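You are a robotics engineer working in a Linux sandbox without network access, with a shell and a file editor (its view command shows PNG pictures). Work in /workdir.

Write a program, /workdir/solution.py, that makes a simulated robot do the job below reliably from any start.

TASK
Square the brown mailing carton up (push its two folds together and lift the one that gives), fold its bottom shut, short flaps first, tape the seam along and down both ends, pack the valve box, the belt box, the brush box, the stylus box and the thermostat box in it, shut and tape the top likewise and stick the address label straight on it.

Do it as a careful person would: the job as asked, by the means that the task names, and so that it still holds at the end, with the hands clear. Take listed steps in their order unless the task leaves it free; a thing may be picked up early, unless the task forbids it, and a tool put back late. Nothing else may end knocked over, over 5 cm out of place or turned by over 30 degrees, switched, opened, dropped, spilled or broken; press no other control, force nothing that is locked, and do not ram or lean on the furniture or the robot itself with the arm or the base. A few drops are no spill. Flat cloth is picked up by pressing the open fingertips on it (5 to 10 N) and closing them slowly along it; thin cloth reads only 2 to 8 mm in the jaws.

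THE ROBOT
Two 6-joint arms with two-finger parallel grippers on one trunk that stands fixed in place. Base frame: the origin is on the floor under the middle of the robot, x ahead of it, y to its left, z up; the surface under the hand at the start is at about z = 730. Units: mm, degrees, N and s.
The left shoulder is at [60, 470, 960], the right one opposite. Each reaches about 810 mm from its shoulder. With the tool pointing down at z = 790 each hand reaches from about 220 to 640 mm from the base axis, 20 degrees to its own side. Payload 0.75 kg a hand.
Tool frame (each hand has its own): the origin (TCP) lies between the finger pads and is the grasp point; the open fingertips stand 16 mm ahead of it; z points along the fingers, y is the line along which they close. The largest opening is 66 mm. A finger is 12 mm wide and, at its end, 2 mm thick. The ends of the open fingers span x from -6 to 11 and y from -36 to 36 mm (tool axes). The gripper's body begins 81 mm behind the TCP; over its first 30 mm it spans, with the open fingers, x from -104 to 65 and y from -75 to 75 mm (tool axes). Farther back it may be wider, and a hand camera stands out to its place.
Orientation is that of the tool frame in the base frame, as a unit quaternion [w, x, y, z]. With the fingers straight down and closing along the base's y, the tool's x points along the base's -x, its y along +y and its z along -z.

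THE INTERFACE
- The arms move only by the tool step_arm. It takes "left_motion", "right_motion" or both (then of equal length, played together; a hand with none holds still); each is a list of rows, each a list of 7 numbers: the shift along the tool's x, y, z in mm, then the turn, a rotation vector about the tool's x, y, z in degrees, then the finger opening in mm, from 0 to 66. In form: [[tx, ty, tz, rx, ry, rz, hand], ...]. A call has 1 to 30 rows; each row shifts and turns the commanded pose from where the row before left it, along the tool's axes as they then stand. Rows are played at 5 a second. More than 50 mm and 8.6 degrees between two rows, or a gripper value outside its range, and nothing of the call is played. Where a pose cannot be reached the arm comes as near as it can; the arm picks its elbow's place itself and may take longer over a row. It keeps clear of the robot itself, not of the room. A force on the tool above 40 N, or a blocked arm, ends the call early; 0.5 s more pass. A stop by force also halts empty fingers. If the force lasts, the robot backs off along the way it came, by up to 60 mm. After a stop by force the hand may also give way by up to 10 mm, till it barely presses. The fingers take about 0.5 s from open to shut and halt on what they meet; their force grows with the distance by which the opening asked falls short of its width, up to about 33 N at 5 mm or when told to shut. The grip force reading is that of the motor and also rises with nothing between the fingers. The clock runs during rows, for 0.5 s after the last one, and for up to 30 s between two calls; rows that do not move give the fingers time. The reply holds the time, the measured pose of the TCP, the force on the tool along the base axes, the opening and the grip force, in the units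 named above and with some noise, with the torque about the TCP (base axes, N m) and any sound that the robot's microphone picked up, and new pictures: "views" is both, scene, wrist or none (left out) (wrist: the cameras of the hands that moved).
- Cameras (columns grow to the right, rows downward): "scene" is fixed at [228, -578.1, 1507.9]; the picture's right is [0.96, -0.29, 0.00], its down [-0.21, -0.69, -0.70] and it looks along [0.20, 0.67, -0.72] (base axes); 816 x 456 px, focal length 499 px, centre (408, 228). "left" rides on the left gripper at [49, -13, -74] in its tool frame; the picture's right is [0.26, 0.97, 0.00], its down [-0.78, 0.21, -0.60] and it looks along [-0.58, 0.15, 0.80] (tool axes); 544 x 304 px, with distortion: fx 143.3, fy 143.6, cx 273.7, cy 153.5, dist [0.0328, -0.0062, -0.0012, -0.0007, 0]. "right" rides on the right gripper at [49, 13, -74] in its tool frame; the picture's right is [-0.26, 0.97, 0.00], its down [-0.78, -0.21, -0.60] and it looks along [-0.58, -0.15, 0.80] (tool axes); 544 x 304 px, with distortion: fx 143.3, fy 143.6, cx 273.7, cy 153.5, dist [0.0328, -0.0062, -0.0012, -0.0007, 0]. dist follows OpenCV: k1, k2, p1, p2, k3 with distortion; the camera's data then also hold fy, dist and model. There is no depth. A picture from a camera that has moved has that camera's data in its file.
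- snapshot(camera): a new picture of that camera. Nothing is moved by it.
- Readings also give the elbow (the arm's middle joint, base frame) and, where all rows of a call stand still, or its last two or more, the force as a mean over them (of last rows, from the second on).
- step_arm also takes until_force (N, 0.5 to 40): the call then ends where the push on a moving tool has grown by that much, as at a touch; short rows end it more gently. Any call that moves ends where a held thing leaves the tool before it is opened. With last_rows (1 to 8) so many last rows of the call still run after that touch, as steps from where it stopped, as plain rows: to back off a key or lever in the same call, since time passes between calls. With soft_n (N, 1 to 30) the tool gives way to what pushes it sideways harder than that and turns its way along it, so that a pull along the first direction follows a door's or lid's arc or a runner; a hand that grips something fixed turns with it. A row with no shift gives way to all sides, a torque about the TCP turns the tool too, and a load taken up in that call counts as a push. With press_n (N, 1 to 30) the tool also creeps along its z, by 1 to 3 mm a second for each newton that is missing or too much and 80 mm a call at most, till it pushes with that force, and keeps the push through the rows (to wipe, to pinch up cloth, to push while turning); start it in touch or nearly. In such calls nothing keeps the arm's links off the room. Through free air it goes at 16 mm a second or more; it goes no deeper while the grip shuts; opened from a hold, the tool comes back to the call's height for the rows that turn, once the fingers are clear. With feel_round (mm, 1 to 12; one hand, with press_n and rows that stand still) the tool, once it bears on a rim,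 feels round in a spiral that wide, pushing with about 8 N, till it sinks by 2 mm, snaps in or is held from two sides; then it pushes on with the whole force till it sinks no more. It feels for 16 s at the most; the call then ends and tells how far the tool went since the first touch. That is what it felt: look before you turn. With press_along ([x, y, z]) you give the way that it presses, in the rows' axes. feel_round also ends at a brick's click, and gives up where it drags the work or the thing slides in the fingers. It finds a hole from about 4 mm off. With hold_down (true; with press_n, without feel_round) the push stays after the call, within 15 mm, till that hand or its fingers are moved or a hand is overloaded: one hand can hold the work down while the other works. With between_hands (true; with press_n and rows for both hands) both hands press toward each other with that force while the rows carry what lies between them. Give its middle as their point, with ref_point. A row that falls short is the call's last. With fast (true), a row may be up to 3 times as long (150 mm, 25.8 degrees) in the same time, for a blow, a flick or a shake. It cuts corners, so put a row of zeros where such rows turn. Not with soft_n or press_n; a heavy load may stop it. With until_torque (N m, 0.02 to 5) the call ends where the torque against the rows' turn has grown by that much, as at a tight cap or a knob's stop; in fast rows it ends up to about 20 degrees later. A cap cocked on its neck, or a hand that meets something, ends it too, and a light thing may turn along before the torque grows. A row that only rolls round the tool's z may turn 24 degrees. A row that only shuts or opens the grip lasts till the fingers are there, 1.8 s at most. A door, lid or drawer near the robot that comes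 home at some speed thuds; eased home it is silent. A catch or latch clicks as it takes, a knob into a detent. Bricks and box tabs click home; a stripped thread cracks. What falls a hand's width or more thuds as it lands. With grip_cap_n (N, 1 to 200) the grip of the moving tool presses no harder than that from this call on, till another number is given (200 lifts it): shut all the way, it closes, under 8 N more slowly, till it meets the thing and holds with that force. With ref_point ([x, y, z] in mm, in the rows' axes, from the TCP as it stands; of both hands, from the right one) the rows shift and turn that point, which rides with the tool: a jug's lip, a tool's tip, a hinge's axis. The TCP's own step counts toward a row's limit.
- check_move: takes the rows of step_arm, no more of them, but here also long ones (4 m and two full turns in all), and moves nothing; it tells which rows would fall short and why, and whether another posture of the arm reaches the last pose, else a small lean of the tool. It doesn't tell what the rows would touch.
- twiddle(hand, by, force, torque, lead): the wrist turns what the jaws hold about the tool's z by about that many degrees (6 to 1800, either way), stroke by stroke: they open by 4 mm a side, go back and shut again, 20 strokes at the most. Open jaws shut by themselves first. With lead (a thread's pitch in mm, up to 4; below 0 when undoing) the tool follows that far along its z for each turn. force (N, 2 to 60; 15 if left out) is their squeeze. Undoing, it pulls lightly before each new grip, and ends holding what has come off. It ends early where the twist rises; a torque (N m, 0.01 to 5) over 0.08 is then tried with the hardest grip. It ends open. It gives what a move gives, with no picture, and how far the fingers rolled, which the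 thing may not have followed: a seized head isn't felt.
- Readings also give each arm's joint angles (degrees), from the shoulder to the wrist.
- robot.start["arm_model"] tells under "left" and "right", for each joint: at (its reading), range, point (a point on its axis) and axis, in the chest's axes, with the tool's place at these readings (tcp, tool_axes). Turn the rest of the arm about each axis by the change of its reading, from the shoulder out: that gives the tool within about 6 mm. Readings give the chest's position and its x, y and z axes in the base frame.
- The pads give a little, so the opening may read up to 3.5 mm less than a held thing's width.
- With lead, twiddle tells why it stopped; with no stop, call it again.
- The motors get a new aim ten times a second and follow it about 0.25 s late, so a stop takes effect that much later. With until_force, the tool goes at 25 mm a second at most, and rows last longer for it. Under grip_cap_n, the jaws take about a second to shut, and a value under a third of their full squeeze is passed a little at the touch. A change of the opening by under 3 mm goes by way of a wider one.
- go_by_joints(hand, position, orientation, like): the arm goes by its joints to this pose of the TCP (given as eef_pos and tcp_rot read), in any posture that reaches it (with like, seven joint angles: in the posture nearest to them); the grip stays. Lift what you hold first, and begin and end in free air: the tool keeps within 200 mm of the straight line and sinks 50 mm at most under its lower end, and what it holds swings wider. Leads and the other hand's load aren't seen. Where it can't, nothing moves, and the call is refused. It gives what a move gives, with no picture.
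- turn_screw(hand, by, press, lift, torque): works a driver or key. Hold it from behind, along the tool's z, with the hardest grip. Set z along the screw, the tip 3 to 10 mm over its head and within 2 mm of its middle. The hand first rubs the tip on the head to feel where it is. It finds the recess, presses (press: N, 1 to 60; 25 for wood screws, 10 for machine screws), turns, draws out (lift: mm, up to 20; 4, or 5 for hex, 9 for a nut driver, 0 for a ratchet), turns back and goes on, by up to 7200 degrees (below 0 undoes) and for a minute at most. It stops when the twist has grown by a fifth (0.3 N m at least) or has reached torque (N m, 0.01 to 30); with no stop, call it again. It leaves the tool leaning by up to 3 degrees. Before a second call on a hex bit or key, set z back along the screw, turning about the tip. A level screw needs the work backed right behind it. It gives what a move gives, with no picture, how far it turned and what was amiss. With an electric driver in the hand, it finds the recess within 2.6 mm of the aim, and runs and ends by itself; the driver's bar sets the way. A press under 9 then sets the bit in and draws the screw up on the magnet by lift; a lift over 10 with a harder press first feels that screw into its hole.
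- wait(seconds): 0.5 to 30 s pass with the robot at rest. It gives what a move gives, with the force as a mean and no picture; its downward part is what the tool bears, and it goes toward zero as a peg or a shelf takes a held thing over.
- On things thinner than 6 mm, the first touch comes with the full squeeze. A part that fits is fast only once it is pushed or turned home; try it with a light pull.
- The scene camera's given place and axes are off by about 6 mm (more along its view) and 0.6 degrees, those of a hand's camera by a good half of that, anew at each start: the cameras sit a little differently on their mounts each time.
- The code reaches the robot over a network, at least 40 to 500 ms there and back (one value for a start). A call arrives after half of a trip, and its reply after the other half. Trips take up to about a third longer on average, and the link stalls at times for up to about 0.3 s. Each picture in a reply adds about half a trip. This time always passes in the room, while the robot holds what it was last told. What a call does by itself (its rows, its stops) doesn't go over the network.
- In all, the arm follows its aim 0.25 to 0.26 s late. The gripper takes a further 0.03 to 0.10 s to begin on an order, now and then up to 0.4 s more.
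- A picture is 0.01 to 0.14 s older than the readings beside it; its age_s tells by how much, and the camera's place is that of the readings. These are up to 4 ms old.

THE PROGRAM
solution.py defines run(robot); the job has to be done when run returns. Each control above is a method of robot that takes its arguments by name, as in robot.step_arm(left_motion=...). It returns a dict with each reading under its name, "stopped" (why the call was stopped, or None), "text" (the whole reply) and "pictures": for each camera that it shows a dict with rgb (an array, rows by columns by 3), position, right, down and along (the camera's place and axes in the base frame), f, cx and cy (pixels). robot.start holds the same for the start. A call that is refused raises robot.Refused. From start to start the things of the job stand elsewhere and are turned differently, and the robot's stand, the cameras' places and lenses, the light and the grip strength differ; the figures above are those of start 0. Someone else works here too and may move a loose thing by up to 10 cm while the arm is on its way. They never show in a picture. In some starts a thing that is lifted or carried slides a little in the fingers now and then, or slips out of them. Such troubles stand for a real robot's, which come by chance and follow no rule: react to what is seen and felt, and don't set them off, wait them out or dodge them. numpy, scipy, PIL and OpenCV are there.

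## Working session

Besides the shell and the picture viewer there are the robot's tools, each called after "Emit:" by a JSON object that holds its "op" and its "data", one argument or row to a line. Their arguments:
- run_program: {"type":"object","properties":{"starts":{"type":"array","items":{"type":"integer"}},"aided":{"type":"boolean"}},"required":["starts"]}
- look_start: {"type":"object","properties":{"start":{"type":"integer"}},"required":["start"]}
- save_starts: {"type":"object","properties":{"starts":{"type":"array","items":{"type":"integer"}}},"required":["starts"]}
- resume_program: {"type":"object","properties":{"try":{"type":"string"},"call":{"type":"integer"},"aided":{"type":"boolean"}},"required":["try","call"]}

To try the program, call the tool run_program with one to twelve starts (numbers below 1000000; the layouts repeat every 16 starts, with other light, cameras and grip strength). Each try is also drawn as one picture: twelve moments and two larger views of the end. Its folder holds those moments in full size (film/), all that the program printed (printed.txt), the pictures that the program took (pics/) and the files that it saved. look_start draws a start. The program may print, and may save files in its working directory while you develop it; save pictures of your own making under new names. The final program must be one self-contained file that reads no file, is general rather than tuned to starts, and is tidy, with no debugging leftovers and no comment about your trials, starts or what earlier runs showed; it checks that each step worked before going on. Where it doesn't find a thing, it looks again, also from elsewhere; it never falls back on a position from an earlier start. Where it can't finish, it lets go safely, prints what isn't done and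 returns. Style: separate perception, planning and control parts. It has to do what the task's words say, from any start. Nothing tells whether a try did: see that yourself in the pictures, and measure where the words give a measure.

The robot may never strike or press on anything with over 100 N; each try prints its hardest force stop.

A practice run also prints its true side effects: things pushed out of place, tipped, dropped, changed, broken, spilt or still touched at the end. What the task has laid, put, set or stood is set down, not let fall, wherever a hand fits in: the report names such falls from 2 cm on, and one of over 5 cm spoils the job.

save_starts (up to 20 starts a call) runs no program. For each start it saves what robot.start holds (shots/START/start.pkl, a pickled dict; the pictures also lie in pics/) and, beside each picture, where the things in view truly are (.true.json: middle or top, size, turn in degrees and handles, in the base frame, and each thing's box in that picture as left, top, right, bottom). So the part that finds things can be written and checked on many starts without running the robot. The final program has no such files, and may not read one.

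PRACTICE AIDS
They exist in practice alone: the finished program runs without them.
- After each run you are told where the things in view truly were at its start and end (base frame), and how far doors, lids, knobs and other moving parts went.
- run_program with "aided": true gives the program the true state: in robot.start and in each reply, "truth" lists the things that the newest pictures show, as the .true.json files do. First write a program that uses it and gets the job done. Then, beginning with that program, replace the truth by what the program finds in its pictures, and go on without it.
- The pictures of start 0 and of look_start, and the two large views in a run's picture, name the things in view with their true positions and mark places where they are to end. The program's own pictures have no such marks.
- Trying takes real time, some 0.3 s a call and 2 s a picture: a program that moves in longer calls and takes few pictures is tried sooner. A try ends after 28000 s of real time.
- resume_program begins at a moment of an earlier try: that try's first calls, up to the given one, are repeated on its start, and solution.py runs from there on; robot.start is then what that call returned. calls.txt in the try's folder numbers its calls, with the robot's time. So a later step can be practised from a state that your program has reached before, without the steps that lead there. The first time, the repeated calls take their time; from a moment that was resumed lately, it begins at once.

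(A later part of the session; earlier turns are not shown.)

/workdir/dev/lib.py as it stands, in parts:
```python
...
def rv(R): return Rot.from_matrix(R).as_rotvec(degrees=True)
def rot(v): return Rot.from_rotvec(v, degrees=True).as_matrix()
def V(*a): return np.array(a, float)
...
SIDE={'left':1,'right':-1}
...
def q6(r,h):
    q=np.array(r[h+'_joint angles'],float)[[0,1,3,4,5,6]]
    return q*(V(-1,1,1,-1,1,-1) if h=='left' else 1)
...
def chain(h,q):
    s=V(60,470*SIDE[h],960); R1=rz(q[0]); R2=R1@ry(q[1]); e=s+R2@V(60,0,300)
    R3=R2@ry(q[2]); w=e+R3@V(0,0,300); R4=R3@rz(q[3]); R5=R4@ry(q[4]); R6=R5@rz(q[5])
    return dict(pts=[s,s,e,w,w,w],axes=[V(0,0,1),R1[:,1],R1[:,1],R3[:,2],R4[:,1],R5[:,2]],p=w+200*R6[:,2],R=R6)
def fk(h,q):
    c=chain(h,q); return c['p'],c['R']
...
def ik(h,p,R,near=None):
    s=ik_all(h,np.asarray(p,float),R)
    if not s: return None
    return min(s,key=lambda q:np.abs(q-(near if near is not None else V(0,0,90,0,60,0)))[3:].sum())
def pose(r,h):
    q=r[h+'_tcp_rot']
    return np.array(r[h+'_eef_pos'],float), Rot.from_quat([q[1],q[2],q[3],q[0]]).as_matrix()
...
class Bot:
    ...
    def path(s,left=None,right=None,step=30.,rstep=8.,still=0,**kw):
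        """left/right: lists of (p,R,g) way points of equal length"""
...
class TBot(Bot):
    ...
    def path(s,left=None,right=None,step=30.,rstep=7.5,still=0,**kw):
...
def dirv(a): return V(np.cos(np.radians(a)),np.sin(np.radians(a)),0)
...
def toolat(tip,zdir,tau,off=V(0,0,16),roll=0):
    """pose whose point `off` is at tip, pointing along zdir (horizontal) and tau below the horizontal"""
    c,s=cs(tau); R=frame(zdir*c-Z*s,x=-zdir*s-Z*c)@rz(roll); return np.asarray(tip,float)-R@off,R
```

View /workdir/viz/m.png

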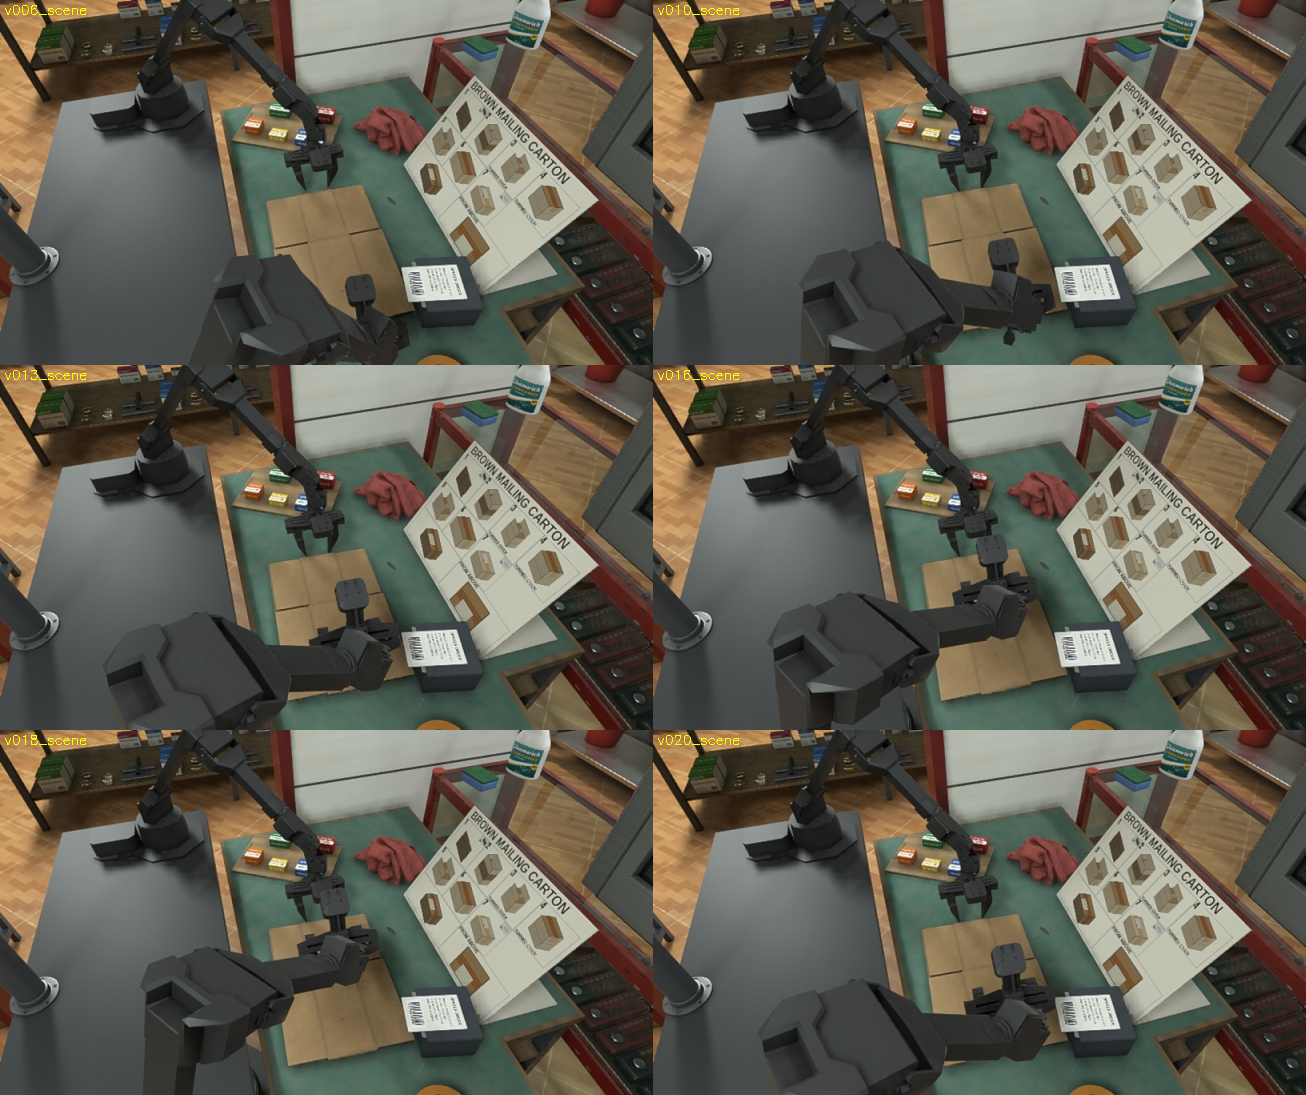

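```bash
cd /workdir; cat > dev/t_stiff.py <<'EOF'
import sys,glob; sys.path.insert(0,'/workdir/dev')
from lib import *
import matplotlib
EOF
python3 dev/t_stiff.py; cat > dev/t_stiff.py <<'EOF'
import sys,glob; sys.path.insert(0,'/workdir/dev')
from lib import *
def jac(h,q):
    c=chain(h,q); return np.array([np.r_[np.cross(a,c['p']-o)/1000,a] for a,o in zip(c['axes'],c['pts'])]).T
for f in sys.argv[1:]:
    L=pickle.load(open(f+'/log.pkl','rb'))
    for h in SIDE:
        print(f,h); last=None
        for r in L:
            if 'cmd' not in r or r.get('stopped') or r.get('pictures'): continue
            q=q6(r,h); p,R=pose(r,h)
            qm=ik(h,p,R,q); qc=ik(h,*r['cmd'][h],q)
            if qm is None or qc is None: continue
            W=np.r_[r[h+'_force'],r[h+'_moment']]; tau=-jac(h,q).T@W
            if last is not None and np.abs(qc-last).max()<.01: continue
            with np.printoptions(precision=2): print(r.get('n'),'dq',qc-qm,'tau',tau,'mv',np.round(qc-last) if last is not None else '')
            last=qc
EOF
python3 dev/t_stiff.py runs/014_start0 runs/013_start0
```

```text
runs/014_start0 left
1 dq [-0.34  0.45 -0.86 -0.81  0.39  0.37] tau [-0.01 -0.32 -2.31 -0.2  -1.51  0.03] mv 
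2 dq [-0.33  0.13  0.58 -1.09  0.02  0.84] tau [0.11 1.37 1.06 0.12 0.22 0.05] mv [  0.  12.   5.  -4. -17.   7.]
3 dq [-0.52  1.13  0.13 -1.02 -0.72  0.6 ] tau [-0.7   4.82 -0.33 -0.05 -1.76  0.01] mv [-0.  5. -0. -2. -4.  3.]
7 dq [-2.32  1.57 -1.36 -0.5  -0.59 -0.4 ] tau [-2.4   3.62 -4.31 -0.87 -3.13  0.13] mv [-3.  2. -5.  2.  2. -5.]
runs/014_start0 right
1 dq [ 0.25  0.35  0.13 -1.55 -0.27  0.9 ] tau [ 0.3   1.3   1.57 -0.35  0.36 -0.05] mv 
2 dq [ 0.03  0.06  0.53 -1.72 -0.79  1.37] tau [-0.04  0.39  0.33  0.01 -0.07  0.09] mv [ -0.  19.   4.  21. -15. -27.]
3 dq [ 0.39  1.49 -0.36 -0.76 -2.06  0.08] tau [ 1.37  6.87 -2.3   0.65 -2.62 -0.25] mv [  0.   7.  -1.   9.  -3. -11.]
7 dq [ 1.64 -0.82 -0.86 -0.55  0.59  1.63] tau [ 1.72 -1.69 -2.27  0.79  0.66  0.08] mv [ 7. -4. -3. -7.  0. 16.]
8 dq [ 0.31 -0.85 -0.72 -0.63  0.49  1.23] tau [-0.29 -1.81 -1.21  0.3   0.11  0.06] mv [ 0. -3. -0. -5.  1.  6.]
9 dq [ 0.03 -0.78 -0.56 -0.19  0.76  0.74] tau [ 0.04 -1.77 -0.86  0.36  0.36  0.13] mv [-0. -3.  0.  1.  3.  1.]
11 dq [-0.37 -0.65 -0.11  0.1   0.79 -0.1 ] tau [ 0.3  -1.19  0.43 -0.02  0.77 -0.01] mv [-1. -3.  0.  7.  5. -5.]
12 dq [ 0.03 -0.69 -1.07 -0.27  0.95  0.68] tau [ 0.12 -1.83 -1.41  0.5   0.49 -0.02] mv [ 1. -2. -1. 10.  6. -5.]
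14 dq [ 0.22  0.39 -1.05 -0.18  0.53  0.64] tau [-0.41  0.27 -1.3   0.37 -0.48 -0.02] mv [ 6.  2. -4.  7. -1.  0.]
15 dq [-0.01  0.62 -1.13 -0.16  0.66  0.77] tau [-1.    0.56 -1.45  0.44 -0.9   0.08] mv [ 5.  3. -5.  1. -3.  4.]
17 dq [ 0.12  0.31 -0.89  0.16  0.71  0.75] tau [-0.76  0.31 -1.68  0.55 -0.76  0.12] mv [ 5.  5. -6.  1. -3.  2.]
19 dq [-0.24 -0.8   0.   -0.64  0.65  0.52] tau [ 1.07 -0.49  1.5  -0.59  0.99 -0.11] mv [-17.  -9.  17.  -4.  11. -12.]
runs/013_start0 left
1 dq [-0.38  0.46 -0.83 -0.62  0.29  0.4 ] tau [ 0.01 -0.22 -2.24 -0.25 -1.43  0.03] mv 
2 dq [-0.46  0.18  0.51 -0.67 -0.07  0.25] tau [0.02 1.44 1.12 0.16 0.2  0.05] mv [  0.  13.   5.  -7. -16.  10.]
3 dq [-0.48  0.41  0.04 -0.8  -0.07  0.69] tau [-0.27  0.64 -0.31 -0.03 -0.34  0.04] mv [ 0.  4. -0. -2. -3.  3.]
4 dq [-0.42  0.32 -0.26 -0.99 -0.06  0.22] tau [-0.22 -0.34 -2.77 -0.39 -1.46 -0.07] mv [-2.  1. -3.  1.  1. -4.]
6 dq [-0.28  0.23  0.43 -1.85  0.01  1.7 ] tau [-0.3   0.91  0.92  0.07  0.23  0.  ] mv [ 1. -0.  1. -4. -1.  4.]
7 dq [-0.18  0.15  0.55 -1.05 -0.08  0.83] tau [-0.89  2.49  2.35  0.23  0.6   0.03] mv [ 1. -0.  1. -7. -1.  7.]
9 dq [ 0.09  0.59  0.48 -0.81  0.31  0.68] tau [-0.16  1.93  1.24  0.28  0.01  0.03] mv [  4.   1.   5. -27.   1.  29.]
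10 dq [ 0.02  0.79  0.45 -0.38  0.36  0.21] tau [-0.3   2.47  0.94  0.32 -0.5   0.12] mv [  4.   4.   2. -19.   8.  22.]
12 dq [-0.08  0.71  0.32 -0.73  0.24  0.52] tau [-0.32  1.8   0.28  0.11 -0.53  0.1 ] mv [ 2.  3.  0. -6.  6.  7.]
runs/013_start0 right
1 dq [-0.01 -0.2   0.3  -1.03 -0.09  0.54] tau [ 0.36  0.79  2.28 -0.29  1.09 -0.06] mv 
2 dq [-0.02  0.29  0.45 -1.96 -0.27  1.27] tau [-0.06  0.97  1.12 -0.19  0.14 -0.01] mv [  0.  17.   5.  14. -19. -18.]
3 dq [-0.04  0.42  0.14 -2.48 -0.42  1.66] tau [ 0.1   0.93  0.52 -0.12 -0.06 -0.04] mv [ 0.  5. -0.  6. -4. -7.]
4 dq [ 0.44  0.33 -0.48 -2.02 -0.31  1.94] tau [ 0.32 -0.48 -2.71  0.49 -0.82  0.05] mv [ 4.  1. -2. -1. -0.  5.]
6 dq [-0.02 -0.95  0.12 -1.45 -0.23  1.07] tau [-0.06 -1.17  0.01  0.13  0.39  0.1 ] mv [-1. -2.  0.  2.  2. -2.]
7 dq [-0.3  -0.98  0.54 -1.37 -0.39  1.45] tau [ 0.11 -0.69  1.45 -0.18  0.91  0.04] mv [-1. -5.  1.  0.  4.  0.]
9 dq [-0.19 -0.8   0.23 -1.49 -0.24  1.18] tau [ 0.39 -0.38  1.76 -0.42  0.96 -0.05] mv [ -2.  -4.   1.  15.   7. -12.]
10 dq [ 0.37 -0.65 -0.57 -0.57 -0.49  0.44] tau [ 0.36 -1.09 -0.96  0.34  0.36 -0.04] mv [  1.  -0.  -1.  15.   6. -10.]
12 dq [ 0.24  0.46 -0.9  -0.84 -0.66  0.38] tau [-0.38  0.44 -1.31  0.48 -0.7   0.05] mv [ 5.  2. -4.  9.  0. -1.]
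13 dq [ 0.23  0.57 -1.23 -1.14 -0.52  1.26] tau [-0.72  0.45 -1.3   0.53 -0.75  0.14] mv [ 5.  3. -5.  1. -3.  4.]
15 dq [ 0.26  0.61 -0.86 -0.58 -0.47  0.61] tau [-0.68  0.13 -1.88  0.66 -0.74  0.14] mv [ 5.  4. -6.  1. -3.  3.]
17 dq [-0.43 -1.06  0.49 -1.06 -0.42 -0.12] tau [ 0.89 -0.87  1.07 -0.46  1.02 -0.11] mv [-18.  -9.  16.  -5.  11. -12.]Traceback (most recent call last):
  File "/workdir/dev/t_stiff.py", line 3, in <module>
    import matplotlib
ModuleNotFoundError: No module named 'matplotlib'
```

```bash
cd /workdir; cat > solution.py <<'EOF'
import sys; sys.path.insert(0,'/workdir/dev')
from lib import *
def run(robot):
    rng=np.random.default_rng(1); r=robot.start
    q={h:ik(h,*pose(r,h),q6(r,h)) for h in SIDE}; cmd={h:pose(r,h) for h in SIDE}; log=[]
    def ok(h,qq):
        p,R=fk(h,qq); w=p-200*R[:,2]; y=p[1]*SIDE[h]; wy=w[1]*SIDE[h]
        return 250<p[0]<560 and 130<y<400 and 100<wy<420 and 900<p[2]<1150 and w[2]>950 and 200<w[0]<560 and 25<qq[4]<110 and R[2,2]<-.2
    def move(T,still,speed=5):
        n=max(int(np.ceil(max(np.abs(T[h]-q[h]).max() for h in SIDE)/speed)),1)
        while True:
            rows={h:[] for h in SIDE}; c=dict(cmd)
            for h in SIDE:
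                for j in range(1,n+1):
                    p,R=fk(h,q[h]+(T[h]-q[h])*j/n); rows[h].append([float(x) for x in np.r_[c[h][1].T@(p-c[h][0]),rv(c[h][1].T@R),60]]); c[h]=(p,R)
            if all(np.linalg.norm(x[:3])<45 and np.linalg.norm(x[3:6])<8.4 for h in SIDE for x in rows[h]): break
            n+=1
        for h in SIDE: rows[h]+=[[0,0,0,0,0,0,60]]*still
        for a in range(0,n+still,30): r=robot.step_arm(**{h+'_motion':rows[h][a:a+30] for h in SIDE})
        cmd.update(c)
        log.append({h:dict(qc=T[h],mv=T[h]-q[h],n=n,still=still,qm=ik(h,*pose(r,h),T[h]),q=q6(r,h),F=r[h+'_force'],M=r[h+'_moment'],t=r['clock']) for h in SIDE}); q.update(T)
        if r['stopped']: print(r['stopped']); raise SystemExit
    try:
        move({'left':V(-25,0,80,0,70,0),'right':V(40,0,80,0,70,0)},0)
        for i in range(26):
            T={}
            for h in SIDE:
                while True:
                    t=V(rng.uniform(-70,0)*SIDE[h],rng.uniform(-30,50),rng.uniform(50,130),rng.uniform(-80,80),rng.uniform(25,110),rng.uniform(-90,90))
                    if all(ok(h,q[h]+(t-q[h])*s) for s in (.3,.5,.7,1)): break
                T[h]=t
            move(T,0); move(T,6)
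            move({h:T[h]+rng.uniform(-2.5,2.5,6) for h in SIDE},2,1.)
    finally: pickle.dump(log,open('id.pkl','wb'))
EOF
python3 - <<'EOF'
import sys; sys.path.insert(0,'/workdir/dev')
from lib import *
for h,q in (('left',V(-25,0,80,0,70,0)),('right',V(40,0,80,0,70,0))): print(fk(h,q)[0])
EOF
```

```text
[ 472.8  277.5 1138.9]
[ 408.9 -177.2 1138.9]
```

Emit:
{"op": "run_program", "data": {
  "starts": [0,3]
}}

```text
start 0: the program ran to its end; ended at 227 s after 81 calls; force stops 0; side effects: none; picture: runs/015_start0/film.png
truly, at the start (base frame, mm): brown mailing carton middle [394.0, 5.0, 732.0], turned -94.0 degrees; valve box middle [498.0, 416.0, 758.0], turned -32.0 degrees; brown mailing carton inside top [350.0, 8.0, 813.0], turned -94.0 degrees; belt box middle [445.0, 312.0, 751.0], turned -32.0 degrees; brush box middle [391.0, 477.0, 753.0], turned -32.0 degrees; stylus box middle [358.0, 361.0, 750.0], turned -32.0 degrees; thermostat box middle [294.0, 418.0, 755.0], turned -32.0 degrees; address label middle [545.0, -254.0, 805.0], turned -104.0 degrees; brown mailing carton left bottom flap middle [309.0, 41.0, 738.0], turned to 0.0 degrees (shut 90.0, open 0.0); brown mailing carton front bottom flap middle [303.0, 11.0, 732.0], turned to 0.0 degrees (shut 90.0, open 0.0); brown mailing carton left wall middle [396.0, 35.0, 738.0], turned to 2.0 degrees (shut 90.0, open 0.0); brown mailing carton back bottom flap middle [292.0, -149.0, 741.0], turned to 0.0 degrees (shut 90.0, open 0.0); brown mailing carton back wall middle [383.0, -155.0, 741.0], turned to 178.0 degrees (shut 90.0, open 0.0); brown mailing carton right bottom flap middle [294.0, -179.0, 735.0], turned to -0.0 degrees (shut 90.0, open 0.0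); brown mailing carton left top flap middle [483.0, 29.0, 738.0], turned to 0.0 degrees (shut 90.0, open 0.0); order board middle [397.0, 401.0, 734.0], turned -122.0 degrees
truly, at the end (base frame, mm): brown mailing carton middle [394.0, 5.0, 732.0], turned -94.0 degrees; valve box middle [498.0, 416.0, 758.0], turned -32.0 degrees; brown mailing carton inside top [350.0, 8.0, 813.0], turned -94.0 degrees; belt box middle [445.0, 312.0, 751.0], turned -32.0 degrees; brush box middle [391.0, 477.0, 753.0], turned -32.0 degrees; stylus box middle [358.0, 361.0, 750.0], turned -32.0 degrees; thermostat box middle [294.0, 418.0, 755.0], turned -32.0 degrees; address label middle [545.0, -254.0, 805.0], turned -104.0 degrees; brown mailing carton left bottom flap middle [309.0, 41.0, 738.0], turned to 0.0 degrees (shut 90.0, open 0.0); brown mailing carton left wall middle [396.0, 35.0, 738.0], turned to 2.0 degrees (shut 90.0, open 0.0); brown mailing carton front bottom flap middle [303.0, 11.0, 732.0], turned to 0.0 degrees (shut 90.0, open 0.0); order board middle [397.0, 401.0, 734.0], turned -122.0 degrees; red tape gun middle [439.0, -430.0, 759.0], turned -14.0 degrees; label feeder middle [570.0, -261.0, 767.0], turned -104.0 degrees; brown mailing carton left top flap middle [483.0, 29.0, 738.0], turned to 0.0 degrees (shut 90.0, open 0.0); brown mailing carton front top flap middle [485.0, -1.0, 732.0], turned to 0.0 degrees (shut 90.0, open 0.0)
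truly, parts that move: brown mailing carton left bottom flap turns from 90 (shut) to 0 (open) degrees: 0 at the start, 0 to 0 on the way, 0 at the end; brown mailing carton front bottom flap turns from 90 (shut) to 0 (open) degrees: 0 at the start, 0 to 0 on the way, 0 at the end; brown mailing carton left wall turns from 90 (shut) to 0 (open) degrees: 2 at the start, 2 to 2 on the way, 2 at the end; brown mailing carton back bottom flap turns from 90 (shut) to 0 (open) degrees: 0 at the start, 0 to 0 on the way, 0 at the end; brown mailing carton back wall turns from 90 (shut) to 0 (open) degrees: 178 at the start, 178 to 178 on the way, 178 at the end; brown mailing carton right bottom flap turns from 90 (shut) to 0 (open) degrees: -0 at the start, -0 to -0 on the way, -0 at the end; brown mailing carton left top flap turns from 90 (shut) to 0 (open) degrees: 0 at the start, 0 to 0 on the way, 0 at the end; brown mailing carton back top flap turns from 90 (shut) to 0 (open) degrees: 0 at the start, 0 to 0 on the way, 0 at the end

start 3: the program ran to its end; ended at 250 s after 81 calls; force stops 0; side effects: none; picture: runs/015_start3/film.png
truly, at the start (base frame, mm): brown mailing carton middle [374.0, -16.0, 732.0], turned -67.0 degrees; valve box middle [319.0, 286.0, 758.0], turned -175.0 degrees; brown mailing carton inside top [333.0, -34.0, 813.0], turned -67.0 degrees; belt box middle [299.0, 400.0, 751.0], turned -175.0 degrees; brush box middle [441.0, 300.0, 753.0], turned -175.0 degrees; stylus box middle [398.0, 414.0, 750.0], turned -175.0 degrees; thermostat box middle [483.0, 406.0, 755.0], turned -175.0 degrees; address label middle [550.0, -310.0, 805.0], turned -97.0 degrees; brown mailing carton left bottom flap middle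 [282.0, -23.0, 738.0], turned to 0.0 degrees (shut 90.0, open 0.0); order board middle [391.0, 358.0, 734.0], turned 95.0 degrees; brown mailing carton front bottom flap middle [290.0, -52.0, 732.0], turned to 0.0 degrees (shut 90.0, open 0.0); brown mailing carton left wall middle [362.0, 11.0, 738.0], turned to 2.0 degrees (shut 90.0, open 0.0); brown mailing carton back bottom flap middle [353.0, -199.0, 741.0], turned to 0.0 degrees (shut 90.0, open 0.0); brown mailing carton back wall middle [437.0, -163.0, 741.0], turned to 178.0 degrees (shut 90.0, open 0.0); brown mailing carton left top flap middle [442.0, 46.0, 738.0], turned to 0.0 degrees (shut 90.0, open 0.0); brown mailing carton front top flap middle [458.0, 20.0, 732.0], turned to 0.0 degrees (shut 90.0, open 0.0)
truly, at the end (base frame, mm): brown mailing carton middle [374.0, -16.0, 732.0], turned -67.0 degrees; valve box middle [319.0, 286.0, 758.0], turned -175.0 degrees; brown mailing carton inside top [333.0, -34.0, 813.0], turned -67.0 degrees; belt box middle [299.0, 400.0, 751.0], turned -175.0 degrees; brush box middle [441.0, 300.0, 753.0], turned -175.0 degrees; stylus box middle [398.0, 414.0, 750.0], turned -175.0 degrees; thermostat box middle [483.0, 406.0, 755.0], turned -175.0 degrees; address label middle [550.0, -310.0, 805.0], turned -97.0 degrees; order board middle [391.0, 358.0, 734.0], turned 95.0 degrees; brown mailing carton left wall middle [362.0, 11.0, 738.0], turned to 2.0 degrees (shut 90.0, open 0.0); brown mailing carton left top flap middle [442.0, 46.0, 738.0], turned to 0.0 degrees (shut 90.0, open 0.0); label feeder middle [576.0, -313.0, 767.0], turned -97.0 degrees; brown mailing carton left bottom flap middle [282.0, -23.0, 738.0], turned to 0.0 degrees (shut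 90.0, open 0.0); red tape gun middle [433.0, -476.0, 759.0], turned 7.0 degrees; brown mailing carton front top flap middle [458.0, 20.0, 732.0], turned to 0.0 degrees (shut 90.0, open 0.0); brown mailing carton front bottom flap middle [290.0, -52.0, 732.0], turned to 0.0 degrees (shut 90.0, open 0.0)
truly, parts that move: brown mailing carton left bottom flap turns from 90 (shut) to 0 (open) degrees: 0 at the start, 0 to 0 on the way, 0 at the end; brown mailing carton front bottom flap turns from 90 (shut) to 0 (open) degrees: 0 at the start, 0 to 0 on the way, 0 at the end; brown mailing carton left wall turns from 90 (shut) to 0 (open) degrees: 2 at the start, 2 to 2 on the way, 2 at the end; brown mailing carton back bottom flap turns from 90 (shut) to 0 (open) degrees: 0 at the start, 0 to 0 on the way, 0 at the end; brown mailing carton back wall turns from 90 (shut) to 0 (open) degrees: 178 at the start, 178 to 178 on the way, 178 at the end; brown mailing carton left top flap turns from 90 (shut) to 0 (open) degrees: 0 at the start, 0 to 0 on the way, 0 at the end; brown mailing carton front top flap turns from 90 (shut) to 0 (open) degrees: 0 at the start, 0 to 0 on the way, 0 at the end; brown mailing carton right wall turns from 90 (shut) to 0 (open) degrees: 2 at the start, 2 to 2 on the way, 2 at the end
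```

```bash
cd /workdir; cat > dev/t_id.py <<'EOF'
import sys,glob; sys.path.insert(0,'/workdir/dev')
from lib import *
np.set_printoptions(precision=2)
def grav(h,q):
    # torque (N m per kg) about each joint of unit masses at a few points
    c=chain(h,q); s,e,w=c['pts'][0],c['pts'][2],c['pts'][3]; R=c['R']
    pts=[((s+e)/2,2),((e+w)/2,3),(w,5),(w+100*R[:,2],6),(w+100*R[:,2]+100*R[:,0],6)]
    return np.array([[np.cross(a,P-o)@V(0,0,-9.81)/1000*(j<n) for j,(a,o) in enumerate(zip(c['axes'],c['pts']))] for P,n in pts]).T
for f in ('015_start0','015_start3'):
    L=pickle.load(open(f'runs/{f}/id.pkl','rb'))
    for h in SIDE:
        D=[x[h] for x in L[1:]]; print(f,h)
        big=D[0::3]; st=D[1::3]; sm=D[2::3]
        for j in range(6):
            A=[];y=[];y0=[]
            for a,b_ in zip(big,st):
                if abs(a['mv'][j])<3: continue
                g=grav(h,b_['qm'])[j]
                A.append([1,np.sign(a['mv'][j]),g[3],g[2] if j in(1,2) else 0,a['mv'][j]/a['n']]); y.append(b_['qc'][j]-b_['qm'][j]); y0.append(a['qc'][j]-a['qm'][j])
            A=np.array(A);y=np.array(y);y0=np.array(y0)
            x=np.linalg.lstsq(A,y,rcond=1e-6)[0]; x0=np.linalg.lstsq(A,y0,rcond=1e-6)[0]
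            print(j+1,'settled',x,'res %.2f'%np.std(y-A@x),' at once',x0,'res %.2f'%np.std(y0-A@x0))
EOF
python3 dev/t_id.py
```

```text
015_start0 left
1 settled [ 0.02  0.14  0.    0.   -0.03] res 0.23  at once [ 0.03  0.18  0.    0.   -0.06] res 0.22
2 settled [ 1.44  0.53 -0.15 -0.23  0.01] res 0.19  at once [ 1.47  0.55 -0.17 -0.22  0.06] res 0.20
3 settled [ 3.71  0.4  -0.45 -0.92 -0.07] res 0.25  at once [ 2.6   0.46 -0.42 -0.56 -0.01] res 0.24
4 settled [-0.42  0.25  0.27  0.    0.01] res 0.34  at once [-0.44  0.26  0.19  0.    0.03] res 0.27
5 settled [0.1  0.11 0.19 0.   0.01] res 0.26  at once [0.07 0.14 0.17 0.   0.04] res 0.21
6 settled [0.03 0.16 0.   0.   0.03] res 0.39  at once [0.04 0.2  0.   0.   0.03] res 0.34
015_start0 right
1 settled [ 0.49  0.25  0.    0.   -0.2 ] res 0.29  at once [ 0.5   0.32  0.    0.   -0.24] res 0.30
2 settled [ 1.7   0.54 -0.31 -0.09  0.  ] res 0.23  at once [ 1.67  0.59 -0.3  -0.1   0.01] res 0.23
3 settled [-0.23  0.41 -0.33  0.34  0.03] res 0.20  at once [-0.23  0.54 -0.37  0.36  0.03] res 0.20
4 settled [-1.05  0.4   0.48  0.    0.  ] res 0.52  at once [-1.11  0.47  0.62  0.    0.04] res 0.60
5 settled [-0.12  0.37 -0.02  0.   -0.13] res 0.43  at once [-0.11  0.46 -0.09  0.   -0.14] res 0.43
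6 settled [ 0.67  0.19 -0.    0.    0.04] res 0.47  at once [ 0.73  0.19 -0.    0.    0.06] res 0.60
015_start3 left
1 settled [-0.11  0.19  0.    0.   -0.  ] res 0.12  at once [-0.11  0.22  0.    0.   -0.01] res 0.12
2 settled [ 1.06  0.58 -0.17 -0.19 -0.03] res 0.14  at once [ 1.16  0.57 -0.24 -0.14  0.06] res 0.18
3 settled [ 1.02  0.44 -0.4   0.13 -0.03] res 0.23  at once [ 0.93  0.51 -0.35  0.09  0.03] res 0.27
4 settled [-0.06  0.2  -0.01  0.    0.01] res 0.20  at once [-0.03  0.2   0.    0.    0.07] res 0.17
5 settled [-0.24  0.04 -0.13  0.    0.04] res 0.17  at once [-0.21  0.11 -0.06  0.    0.06] res 0.19
6 settled [-0.    0.03  0.    0.    0.08] res 0.25  at once [-0.03  0.03  0.    0.    0.1 ] res 0.26
015_start3 right
1 settled [ 0.43  0.43  0.    0.   -0.22] res 0.24  at once [ 0.44  0.45  0.    0.   -0.21] res 0.24
2 settled [ 0.97  0.58 -0.15 -0.1  -0.09] res 0.21  at once [ 0.96  0.67 -0.04 -0.21 -0.07] res 0.23
3 settled [ 0.26  0.39 -0.33  0.19 -0.06] res 0.22  at once [-0.29  0.52 -0.43  0.49 -0.02] res 0.23
4 settled [-0.85  0.28  0.19  0.    0.02] res 0.47  at once [-0.87  0.32  0.16  0.    0.05] res 0.44
5 settled [-0.19  0.4  -0.06  0.   -0.14] res 0.40  at once [-0.19  0.46 -0.07  0.   -0.13] res 0.39
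6 settled [ 0.49  0.27  0.    0.   -0.  ] res 0.38  at once [0.49 0.27 0.   0.   0.01] res 0.33
```

```bash
cd /workdir; cat > dev/t_id.py <<'EOF'
import sys,glob; sys.path.insert(0,'/workdir/dev')
from lib import *
np.set_printoptions(precision=2)
def grav(h,q):
    c=chain(h,q); s,e,w=c['pts'][0],c['pts'][2],c['pts'][3]; R=c['R']
    pts=[(e,2),(w,3),(w+100*R[:,2],6),(w+100*R[:,0],6)]
    return np.array([[np.cross(a,P-o)@V(0,0,-9.81)/1000*(j<n) for j,(a,o) in enumerate(zip(c['axes'],c['pts']))] for P,n in pts]).T
K=np.radians(V(43,265,227,10,37,10.4))
for f in ('015_start0','015_start3'):
    L=pickle.load(open(f'runs/{f}/id.pkl','rb'))
    for h in SIDE:
        D=[x[h] for x in L[1:]]; print(f,h)
        big=D[0::3]; st=D[1::3]; sm=D[2::3]
        def res(x,S=st):
            o=[]
            for a,b_ in zip(big,S):
                p,R=fk(h,b_['qc']); dR=rot(x[:3]); qc=ik(h,dR@(p-V(400,0,1000))+V(400,0,1000)+x[3:6],dR@R,b_['qc'])
                e=qc-b_['qm']-np.sign(a['mv'])*x[6:12]+grav(h,qc)@x[12:16]/K
                o.append(e*(np.abs(a['mv'])>3))
            return np.array(o)
        s=least_squares(lambda x:res(x).ravel(),np.zeros(16)); x=s.x
        print(' off',x[:3],x[3:6],'fric',x[6:12],'mass',x[12:],'res',res(x).std(0))
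        print('  at once extra lag',np.array([(b_['qm']-a['qm'])*np.sign(a['mv']) for a,b_ in zip(big,st)]).mean(0), 'fk-vs-read',np.array([b_['qm']-b_['q'] for b_ in st]).std(0))
EOF
python3 dev/t_id.py
```

```text
015_start0 left
 off [-0.67 -1.71  0.09] [ 2.94 -0.21 13.51] fric [0.21 0.55 0.45 0.21 0.11 0.37] mass [ 0.67  0.95  0.1  -0.01] res [0.12 0.18 0.19 0.14 0.16 0.22]
  at once extra lag [0.03 0.06 0.11 0.07 0.03 0.07] fk-vs-read [0.05 0.05 0.07 0.07 0.05 0.07]
015_start0 right
 off [ 1.36 -0.54 -0.03] [ 0.23 -0.18 14.49] fric [0.18 0.59 0.46 0.16 0.08 0.31] mass [1.   0.7  0.08 0.  ] res [0.09 0.18 0.19 0.12 0.2  0.17]
  at once extra lag [0.03 0.06 0.14 0.14 0.08 0.06] fk-vs-read [0.04 0.05 0.07 0.1  0.07 0.11]
015_start3 left
 off [-0.6  -0.85  0.13] [ 2.68 -0.57 10.66] fric [0.23 0.58 0.53 0.18 0.14 0.34] mass [ 0.75  0.71  0.08 -0.  ] res [0.09 0.17 0.18 0.12 0.11 0.18]
  at once extra lag [0.02 0.06 0.14 0.12 0.09 0.06] fk-vs-read [0.04 0.04 0.06 0.09 0.06 0.09]
015_start3 right
 off [ 1.24 -0.75 -0.06] [ 1.42  0.08 14.42] fric [0.31 0.54 0.34 0.08 0.12 0.3 ] mass [ 0.34  0.81  0.14 -0.02] res [0.11 0.15 0.2  0.15 0.18 0.2 ]
  at once extra lag [0.03 0.09 0.17 0.13 0.08 0.04] fk-vs-read [0.04 0.04 0.05 0.06 0.08 0.07]
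```

```bash
mkdir -p /workdir/src; cd /workdir; cat > src/a_geometry.py <<'EOF'
import numpy as np
import cv2
from scipy.optimize import least_squares
from scipy.spatial.transform import Rotation


# ======================================================================================
# Geometry and kinematics (mm, degrees, N; base frame unless told otherwise)
# ======================================================================================

def vec(*a):
    return np.array(a, float)


X, Y, Z = np.eye(3)


def unit(v):
    return np.asarray(v, float) / np.linalg.norm(v)


def cos_sin(angle):
    return np.cos(np.radians(angle)), np.sin(np.radians(angle))


def heading(angle):
    return vec(*cos_sin(angle), 0)


def bearing(v):
    return np.degrees(np.arctan2(v[1], v[0]))


def wrap(angle, period=360.0):
    return (angle + period / 2) % period - period / 2


def rx(angle):
    c, s = cos_sin(angle)
    return np.array([[1, 0, 0], [0, c, -s], [0, s, c]])


def ry(angle):
    c, s = cos_sin(angle)
    return np.array([[c, 0, s], [0, 1, 0], [-s, 0, c]])


def rz(angle):
    c, s = cos_sin(angle)
    return np.array([[c, -s, 0], [s, c, 0], [0, 0, 1]])


def rot(rotvec):
    return cv2.Rodrigues(np.radians(np.asarray(rotvec, float)))[0]


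def rotvec(R):
    return Rotation.from_matrix(R).as_rotvec(degrees=True)


def cross(a, b):
    return vec(a[1] * b[2] - a[2] * b[1], a[2] * b[0] - a[0] * b[2], a[0] * b[1] - a[1] * b[0])


def pointing(yaw, pitch, roll=0.0):
    """Tool axes with the fingers toward `yaw`, `pitch` below level; at roll 0 they close sideways."""
    return rz(yaw) @ ry(90 + pitch) @ rz(roll)


SIDE = {'left': 1, 'right': -1}
JOINT_LOW = vec(-175, -104, 2, -175, -105, -175)
JOINT_HIGH = vec(175, 70, 178, 175, 126, 175)
JOINT_SIGN = {'left': vec(-1, 1, 1, -1, 1, -1), 'right': np.ones(6)}
UPPER_ARM, FOREARM, WRIST_TO_TCP = vec(60, 0, 300), 300.0, 200.0


def shoulder(hand):
    return vec(60, 470 * SIDE[hand], 960)


def chain(hand, q):
    """Points and directions of the six joint axes, and the tool pose."""
    R1 = rz(q[0])
    R2 = R1 @ ry(q[1])
    R3 = R2 @ ry(q[2])
    R4 = R3 @ rz(q[3])
    R6 = R4 @ ry(q[4]) @ rz(q[5])
    base = shoulder(hand)
    elbow = base + R2 @ UPPER_ARM
    wrist = elbow + FOREARM * R3[:, 2]
    points = np.array([base, base, elbow, wrist, wrist, wrist])
    axes = np.array([Z, R1[:, 1], R1[:, 1], R3[:, 2], R4[:, 1], R6[:, 2]])
    return points, axes, wrist + WRIST_TO_TCP * R6[:, 2], R6


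def forward(hand, q):
    return chain(hand, q)[2:]


def postures(hand, p, R):
    """All joint vectors (elbow up) that put the tool at this pose."""
    w = p - WRIST_TO_TCP * R[:, 2] - shoulder(hand)
    upper, d = np.linalg.norm(UPPER_ARM), np.linalg.norm(w)
    if not 60 < d < upper + FOREARM - 1:
        return []
    crook = np.degrees(np.arctan2(UPPER_ARM[0], UPPER_ARM[2]))
    q1 = bearing(w)
    q2 = np.degrees(np.arctan2(np.hypot(w[0], w[1]), w[2])
                    - np.arccos((upper ** 2 + d ** 2 - FOREARM ** 2) / (2 * upper * d))) - crook
    q3 = 180 + crook - np.degrees(np.arccos((upper ** 2 + FOREARM ** 2 - d ** 2) / (2 * upper * FOREARM)))
    M = (rz(q1) @ ry(q2 + q3)).T @ R
    found = []
    for s in (1, -1):
        q = vec(q1, q2, q3, bearing(s * M[:2, 2]), s * np.degrees(np.arccos(np.clip(M[2, 2], -1, 1))),
                bearing((-s * M[2, 0], s * M[2, 1])))
        if (q >= JOINT_LOW).all() and (q <= JOINT_HIGH).all():
            found.append(q)
    return found


def inverse(hand, p, R, near=vec(0, 0, 90, 0, 60, 0)):
    return min(postures(hand, p, R), key=lambda q: np.abs(q - near)[3:].sum(), default=None)


def read_pose(reply, hand):
    w, x, y, z = reply[hand + '_tcp_rot']
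    return vec(*reply[hand + '_eef_pos']), Rotation.from_quat([x, y, z, w]).as_matrix()


def read_joints(reply, hand):
    coarse = vec(*reply[hand + '_joint angles'])[[0, 1, 3, 4, 5, 6]] * JOINT_SIGN[hand]
    fine = inverse(hand, *read_pose(reply, hand), coarse)
    return fine if fine is not None and np.abs(fine - coarse).max() < 1 else coarse
EOF
cat > src/b_control.py <<'EOF'
# ======================================================================================
# Control: true poses and wanted forces are turned into rows for the soft, sagging arms
# ======================================================================================

STIFFNESS = np.radians(vec(43, 265, 227, 10, 37, 10.4))     # N m per degree of each joint
FRICTION = vec(0.22, 0.57, 0.45, 0.17, 0.11, 0.33)          # degrees by which a joint stops short
UNCARRIED = (0.7, 0.8, 0.1)                                 # kg that sag at elbow, wrist and hand
FINGERTIP = vec(0, 0, 16)
NO_FORCE = np.zeros(3)


class Trouble(Exception):
    """A step did not come off."""


class Way:
    """A way point: the tool's point `at` goes to `p` and pushes there with the force `push`."""

    def __init__(self, p, R, grip=None, push=NO_FORCE, at=np.zeros(3)):
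        self.R, self.grip, self.push, self.at = R, grip, np.asarray(push, float), at
        self.p = np.asarray(p, float)

    def point(self, at):
        return self.p + self.R @ (at - self.at)

    def toward(self, goal, share):
        start = self.point(goal.at)
        return Way(start + share * (goal.p - start), self.R @ rot(share * rotvec(self.R.T @ goal.R)),
                   goal.grip, self.push + share * (goal.push - self.push), goal.at)

    def moved(self, shift=NO_FORCE, grip=None, push=NO_FORCE):
        return Way(self.p + shift, self.R, grip, push, self.at)

    @property
    def tcp(self):
        return self.p - self.R @ self.at


class Arm:
    """One arm's calibration, what it was last told, and the model of its sag and friction."""

    def __init__(self, hand):
        self.hand = hand
        self.offset = np.zeros(6)       # true joint angles less the read ones
        self.mount = np.zeros(6)        # turn and shift of the hand camera on its mount
        self.bias = np.zeros(6)         # what the sag model was seen to miss
        self.drag = np.zeros(6)         # the way in which each joint last slid
        self.load = (0.0, np.zeros(3))  # mass and centre of what the hand carries
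        self.grip = 66.0
        self.q = self.aim = self.command = None

    def lead(self, q, way, drag):
        """By how much the motors must be told to go beyond q to get there and push as wanted."""
        points, axes, tcp, R = chain(self.hand, q)
        loads = [(points[2], 9.81 * UNCARRIED[0] * Z, 2), (points[3], 9.81 * UNCARRIED[1] * Z, 3),
                 (tcp - 100 * R[:, 2], 9.81 * UNCARRIED[2] * Z, 6),
                 (tcp + R @ self.load[1], 9.81 * self.load[0] * Z, 6), (tcp + R @ way.at, way.push, 6)]
        torque = np.zeros(6)
        for place, force, joints in loads:
            torque[:joints] += (np.cross(place - points, force) * axes).sum(1)[:joints] / 1000
        return torque / STIFFNESS + drag * FRICTION + self.bias

    def rows(self, steps):
        """Rows for a list of (joint angles, way point), each with the state that it leaves."""
        q, drag, command, grip, out = self.q, self.drag, self.command, self.grip, []
        for q_next, way in steps:
            drag = np.clip(drag + (q_next - q) / 0.25, -1, 1)
            q, grip = q_next, grip if way.grip is None else float(way.grip)
            p, R = forward(self.hand, q - self.offset + self.lead(q, way, drag))
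            shift, turn = command[1].T @ (p - command[0]), rotvec(command[1].T @ R)
            shift *= min(1, 49.5 / max(np.linalg.norm(shift), 1e-9))
            turn *= min(1, 8.5 / max(np.linalg.norm(turn), 1e-9))
            command = (command[0] + command[1] @ shift, command[1] @ rot(turn))
            out.append(([float(v) for v in (*shift, *turn, grip)], (q, way, drag, command, grip)))
        return out

    def solve(self, ways):
        q, steps = self.q, []
        for way in ways:
            q_next = inverse(self.hand, way.tcp, way.R, q)
            if q_next is None or np.abs(q_next - q).max() > 45:
                raise Trouble(f'the {self.hand} hand cannot reach {way.p.round()}')
            q = q_next
            steps.append((q, way))
        return steps


class Body:
    """Both arms and the link to the robot."""

    def __init__(self, robot):
        self.robot, self.reply = robot, robot.start
        self.arms = {hand: Arm(hand) for hand in SIDE}

    def joints(self, hand):
        return read_joints(self.reply, hand) + self.arms[hand].offset

    def where(self, hand, at=np.zeros(3)):
        """The measured true pose, as a way point of the tool's point `at`."""
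        p, R = forward(hand, self.joints(hand))
        return Way(p + R @ at, R, at=at)

    def aim(self, hand):
        return self.arms[hand].aim

    def width(self, hand):
        return self.reply[hand + '_grip_width']

    def force(self, hand):
        return vec(*self.reply.get(hand + '_mean force', self.reply[hand + '_force']))

    def anchor(self, hand, q=None):
        """Gives the arm an absolute command, so that the rows after it start from a known one."""
        arm = self.arms[hand]
        now = self.joints(hand)
        q = now if q is None else q
        arm.q, arm.aim = q, Way(*forward(hand, q))
        arm.drag, arm.bias = np.clip((q - now) / 0.25, -1, 1), np.zeros(6)
        told = q - arm.offset + arm.lead(q, arm.aim, arm.drag)
        arm.command = p, R = forward(hand, told)
        x, y, z, w = Rotation.from_matrix(R).as_quat()
        like = np.insert(told * JOINT_SIGN[hand], 2, 0.0)
        self.reply = self.robot.go_by_joints(hand=hand, position=p.tolist(), orientation=[w, x, y, z],
                                             like=like.tolist())

    def play(self, steps, still=0, **options):
        """Plays (joint angles, way point) steps of one or both arms together."""
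        count = max(len(s) for s in steps.values()) + still
        rows = {hand: self.arms[hand].rows(s + s[-1:] * (count - len(s))) for hand, s in steps.items()}
        for first in range(0, count, 30):
            part = {hand: r[first:first + 30] for hand, r in rows.items()}
            self.reply = self.robot.step_arm(**{hand + '_motion': [row for row, _ in r] for hand, r in part.items()},
                                             **options)
            for hand, r in part.items():
                arm = self.arms[hand]
                arm.q, arm.aim, arm.drag, arm.command, arm.grip = r[-1][1]
            if self.reply['stopped']:
                for hand in part:
                    arm = self.arms[hand]
                    arm.q, arm.aim, arm.command = self.joints(hand), self.where(hand), read_pose(self.reply, hand)
                raise Trouble(self.reply['stopped'])

    def move(self, speed=30.0, turn=6.0, still=0, **paths):
        """Straight moves through way points, given by hand; the two hands keep in step."""
        paths = {hand: [w] if isinstance(w, Way) else w for hand, w in paths.items()}
        last = {hand: self.arms[hand].aim for hand in paths}
        fine = {hand: [] for hand in paths}
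        for goals in zip(*paths.values()):
            pairs = [(last[hand], goal) for hand, goal in zip(paths, goals)]
            count = max(int(np.ceil(max(np.linalg.norm(b.p - a.point(b.at)) / speed,
                                        np.linalg.norm(b.tcp - a.tcp) / 40,
                                        np.linalg.norm(rotvec(a.R.T @ b.R)) / turn,
                                        np.linalg.norm(b.push - a.push) / 4, 1e-3))) for a, b in pairs)
            for hand, (a, b) in zip(paths, pairs):
                fine[hand] += [a.toward(b, (i + 1) / count) for i in range(count)]
                last[hand] = b
        self.play({hand: self.arms[hand].solve(ways) for hand, ways in fine.items()}, still)

    def swing(self, grip=None, **goals):
        """Moves in free air, straight in the joints, to joint angles given by hand."""
        count = 1
        while True:
            steps = {}
            for hand, goal in goals.items():
                start = self.arms[hand].q
                path = [start + (goal - start) * i / count for i in range(count + 1)]
                steps[hand] = [(q, Way(*forward(hand, q), grip)) for q in path]
            excess = max(max(np.linalg.norm(b.p - a.p) / 42, np.linalg.norm(rotvec(a.R.T @ b.R)) / 7.5,
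                             np.abs(qb - qa).max() / 12)
                         for s in steps.values() for (qa, a), (qb, b) in zip(s, s[1:]))
            if excess <= 1:
                return self.play({hand: s[1:] for hand, s in steps.items()})
            count = max(count + 1, int(count * excess))

    def settle(self, *hands, within=1.2, tries=3):
        """In free air: takes out what the arms are seen to lie off their aims."""
        for _ in range(tries):
            off = [hand for hand in hands
                   if np.linalg.norm(self.where(hand, self.aim(hand).at).p - self.aim(hand).p) > within]
            if not off:
                return
            for hand in off:
                arm = self.arms[hand]
                miss = arm.q - self.joints(hand)
                arm.bias = np.clip(arm.bias + miss, -4, 4)
                arm.drag = np.clip(arm.drag + miss / 0.25, -1, 1)
            self.play({hand: [(self.arms[hand].q, self.aim(hand))] for hand in off})
EOF
cat > dev/exp.py <<'EOF'
"""Development harness: loads the parts in src/ and adds logging, checkpoints and truth printing."""
import glob, pickle, copy, os, traceback
for _f in sorted(glob.glob('/workdir/src/*.py')): exec(compile(open(_f).read(),_f,'exec'))
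np.set_printoptions(precision=1, suppress=True, linewidth=200)
V=vec
CAL={0:{'left':V(1.1,.3,-.8,-2.6,1.9,-.2, 0,-.2,0,-.1,-1.1,2.2),'right':V(.4,.7,-.7,-.6,.4,-1.1, 0,.4,0,.7,.6,-1.4)},
     3:{'left':V(2.2,-.2,-.2,-5.1,1.2,-1.5, .2,.2,0,-3.5,2.3,1.2),'right':V(-1,.1,-.2,2.8,1.5,-.2, .2,0,0,-.6,.2,-2.4)}}
class Tap:
    """Counts and logs the calls."""
    def __init__(s,robot,n=0): s.robot=robot; s.n=n; s.start=robot.start; s.Refused=robot.Refused; s.log=[dict(robot.start,n=n)]; s.truth={}; s.see(robot.start)
    def see(s,r):
        s.now=r.get('truth',[])
        for t in s.now: s.truth[t['name']]=t
    def __getattr__(s,k):
        f=getattr(s.robot,k)
        def g(**kw):
            r=f(**kw); s.n+=1; s.log.append(dict(r,n=s.n,call=k,kw=kw)); s.see(r); return r
        return g
class Dev(Body):
    def __init__(s,robot,cal=None,state=None):
        Body.__init__(s,Tap(robot))
        if state:
            d=pickle.load(open(glob.glob(f'/workdir/runs/{state[0]}*/ck_{state[1]}.pkl')[0],'rb'))
            s.arms,s.robot.n,s.reply,s.mem=d['arms'],d['n'],d['reply'],d['mem']
        else:
            s.mem={}
            for h in SIDE:
                if cal is not None: s.arms[h].offset,s.arms[h].mount=CAL[cal][h][:6],CAL[cal][h][6:]
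                s.anchor(h)
    def ck(s,name):
        pickle.dump(dict(arms=s.arms,n=s.robot.n,reply={k:v for k,v in s.reply.items() if k!='pictures'},mem=s.mem),open(f'ck_{name}.pkl','wb')); print('checkpoint',name,'call',s.robot.n)
    def pic(s,c,name=''):
        r=s.robot.snapshot(camera=c); cv2.imwrite(f'v{s.robot.n:03d}_{c}{name}.png',r['pictures'][c]['rgb'][...,::-1]); return r
    def show(s,*hands,tag=''):
        o=[]
        for h in hands:
            a=s.aim(h); w=s.where(h,a.at); o+=[h[0],'p',w.p,'dp',w.p-a.p,'dR',rotvec(w.R@a.R.T).round(),'F',s.force(h).round(),'w',s.width(h)]
        print(s.robot.n,tag,*o)
    def thing(s,name):
        for k,t in s.robot.truth.items():
            if k.endswith(name): return t
    def angles(s):
        d={t['name'][21:].replace(' flap','').replace(' bottom','B').replace(' top','T').replace(' wall','W'):round(t['now']) for t in s.robot.now if 'now' in t}
        c=[t for t in s.robot.now if t['name'].endswith('carton')]
        print('    ',' '.join(f'{k}={d[k]}' for k in sorted(d,key=lambda k:k[::-1])),*[f"C={t['centre']} yaw {t['yaw']} tilt {t.get('tilt')}" for t in c])
def experiment(cal=None,state=None):
    def deco(f):
        def run(robot):
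            b=Dev(robot,cal,state)
            try: f(b)
            except Trouble as e: print('TROUBLE',e); print(''.join(traceback.format_tb(e.__traceback__)[1:2])); b.pic('scene')
            finally: pickle.dump(b.robot.log,open('log.pkl','wb'))
        return run
    return deco
EOF
python3 - <<'EOF'
import sys; sys.path.insert(0,'/workdir/dev')
from exp import *
import lib
print(pointing(-94,60)); print(lib.toolat(V(0,0,0),lib.dirv(-94),60)[1])
q=V(20,10,80,30,50,-20); print(inverse('right',*forward('right',q)), lib.fk('right',q)[0], forward('right',q)[0])
EOF
cat > solution.py <<'EOF'
import sys; sys.path.insert(0,'/workdir/dev')
from exp import *
@experiment(cal=0)
def run(b):
    O=V(394,5,730); yaw=-94; U=heading(yaw)
    def L(u,z,tau=75,f=NO_FORCE): return Way(O+U*u+Z*z,pointing(yaw,tau),60,f,FINGERTIP)
    def R(u,z,tau=60,f=NO_FORCE): return Way(O+U*u+Z*z,pointing(yaw+180,tau),60,f,FINGERTIP)
    def tips():
        o=[]
        for h in SIDE:
            t=b.where(h,FINGERTIP).p-O; o+=[V(t@U,t@cross(Z,U),t[2]),b.force(h).round()]
        print(b.robot.n,*o)
    b.move(left=L(-122,150),right=R(290,150)); tips()
    b.move(left=L(-122,20),right=R(290,20)); tips(); b.settle('left','right'); tips()
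    b.move(left=L(-122,1,f=-8*Z),right=R(290,6),speed=5); tips(); b.pic('scene'); b.ck('down')
    b.move(right=R(272,6),speed=5); tips()
    b.move(right=R(268,6,f=-8*U),speed=5); tips(); b.angles()
    for phi in (6,12,25,40,60,80,95,110):
        c,s=cos_sin(phi); tau=np.interp(phi,[0,20,70],[60,60,35]); f=np.interp(phi,[0,20,60],[8,6,2])
        b.move(right=R(106+162*c,162*s,tau,f=-f*U),speed=8,turn=4); tips(); b.angles()
        if phi in (25,60,95,110): b.pic('scene')
    b.move(right=b.aim('right').moved(U*130),speed=10); tips(); b.pic('scene'); b.angles()
    b.robot.wait(seconds=5); b.angles(); b.ck('squared')
EOF
```

```text
[[ 0.1  1.  -0. ]
 [ 0.9 -0.1 -0.5]
 [-0.5  0.  -0.9]]
[[ 0.1  1.  -0. ]
 [ 0.9 -0.1 -0.5]
 [-0.5  0.  -0.9]]
[ 20.  10.  80.  30.  50. -20.] [ 541.  -213.4 1112.3] [ 541.  -213.4 1112.3]
```

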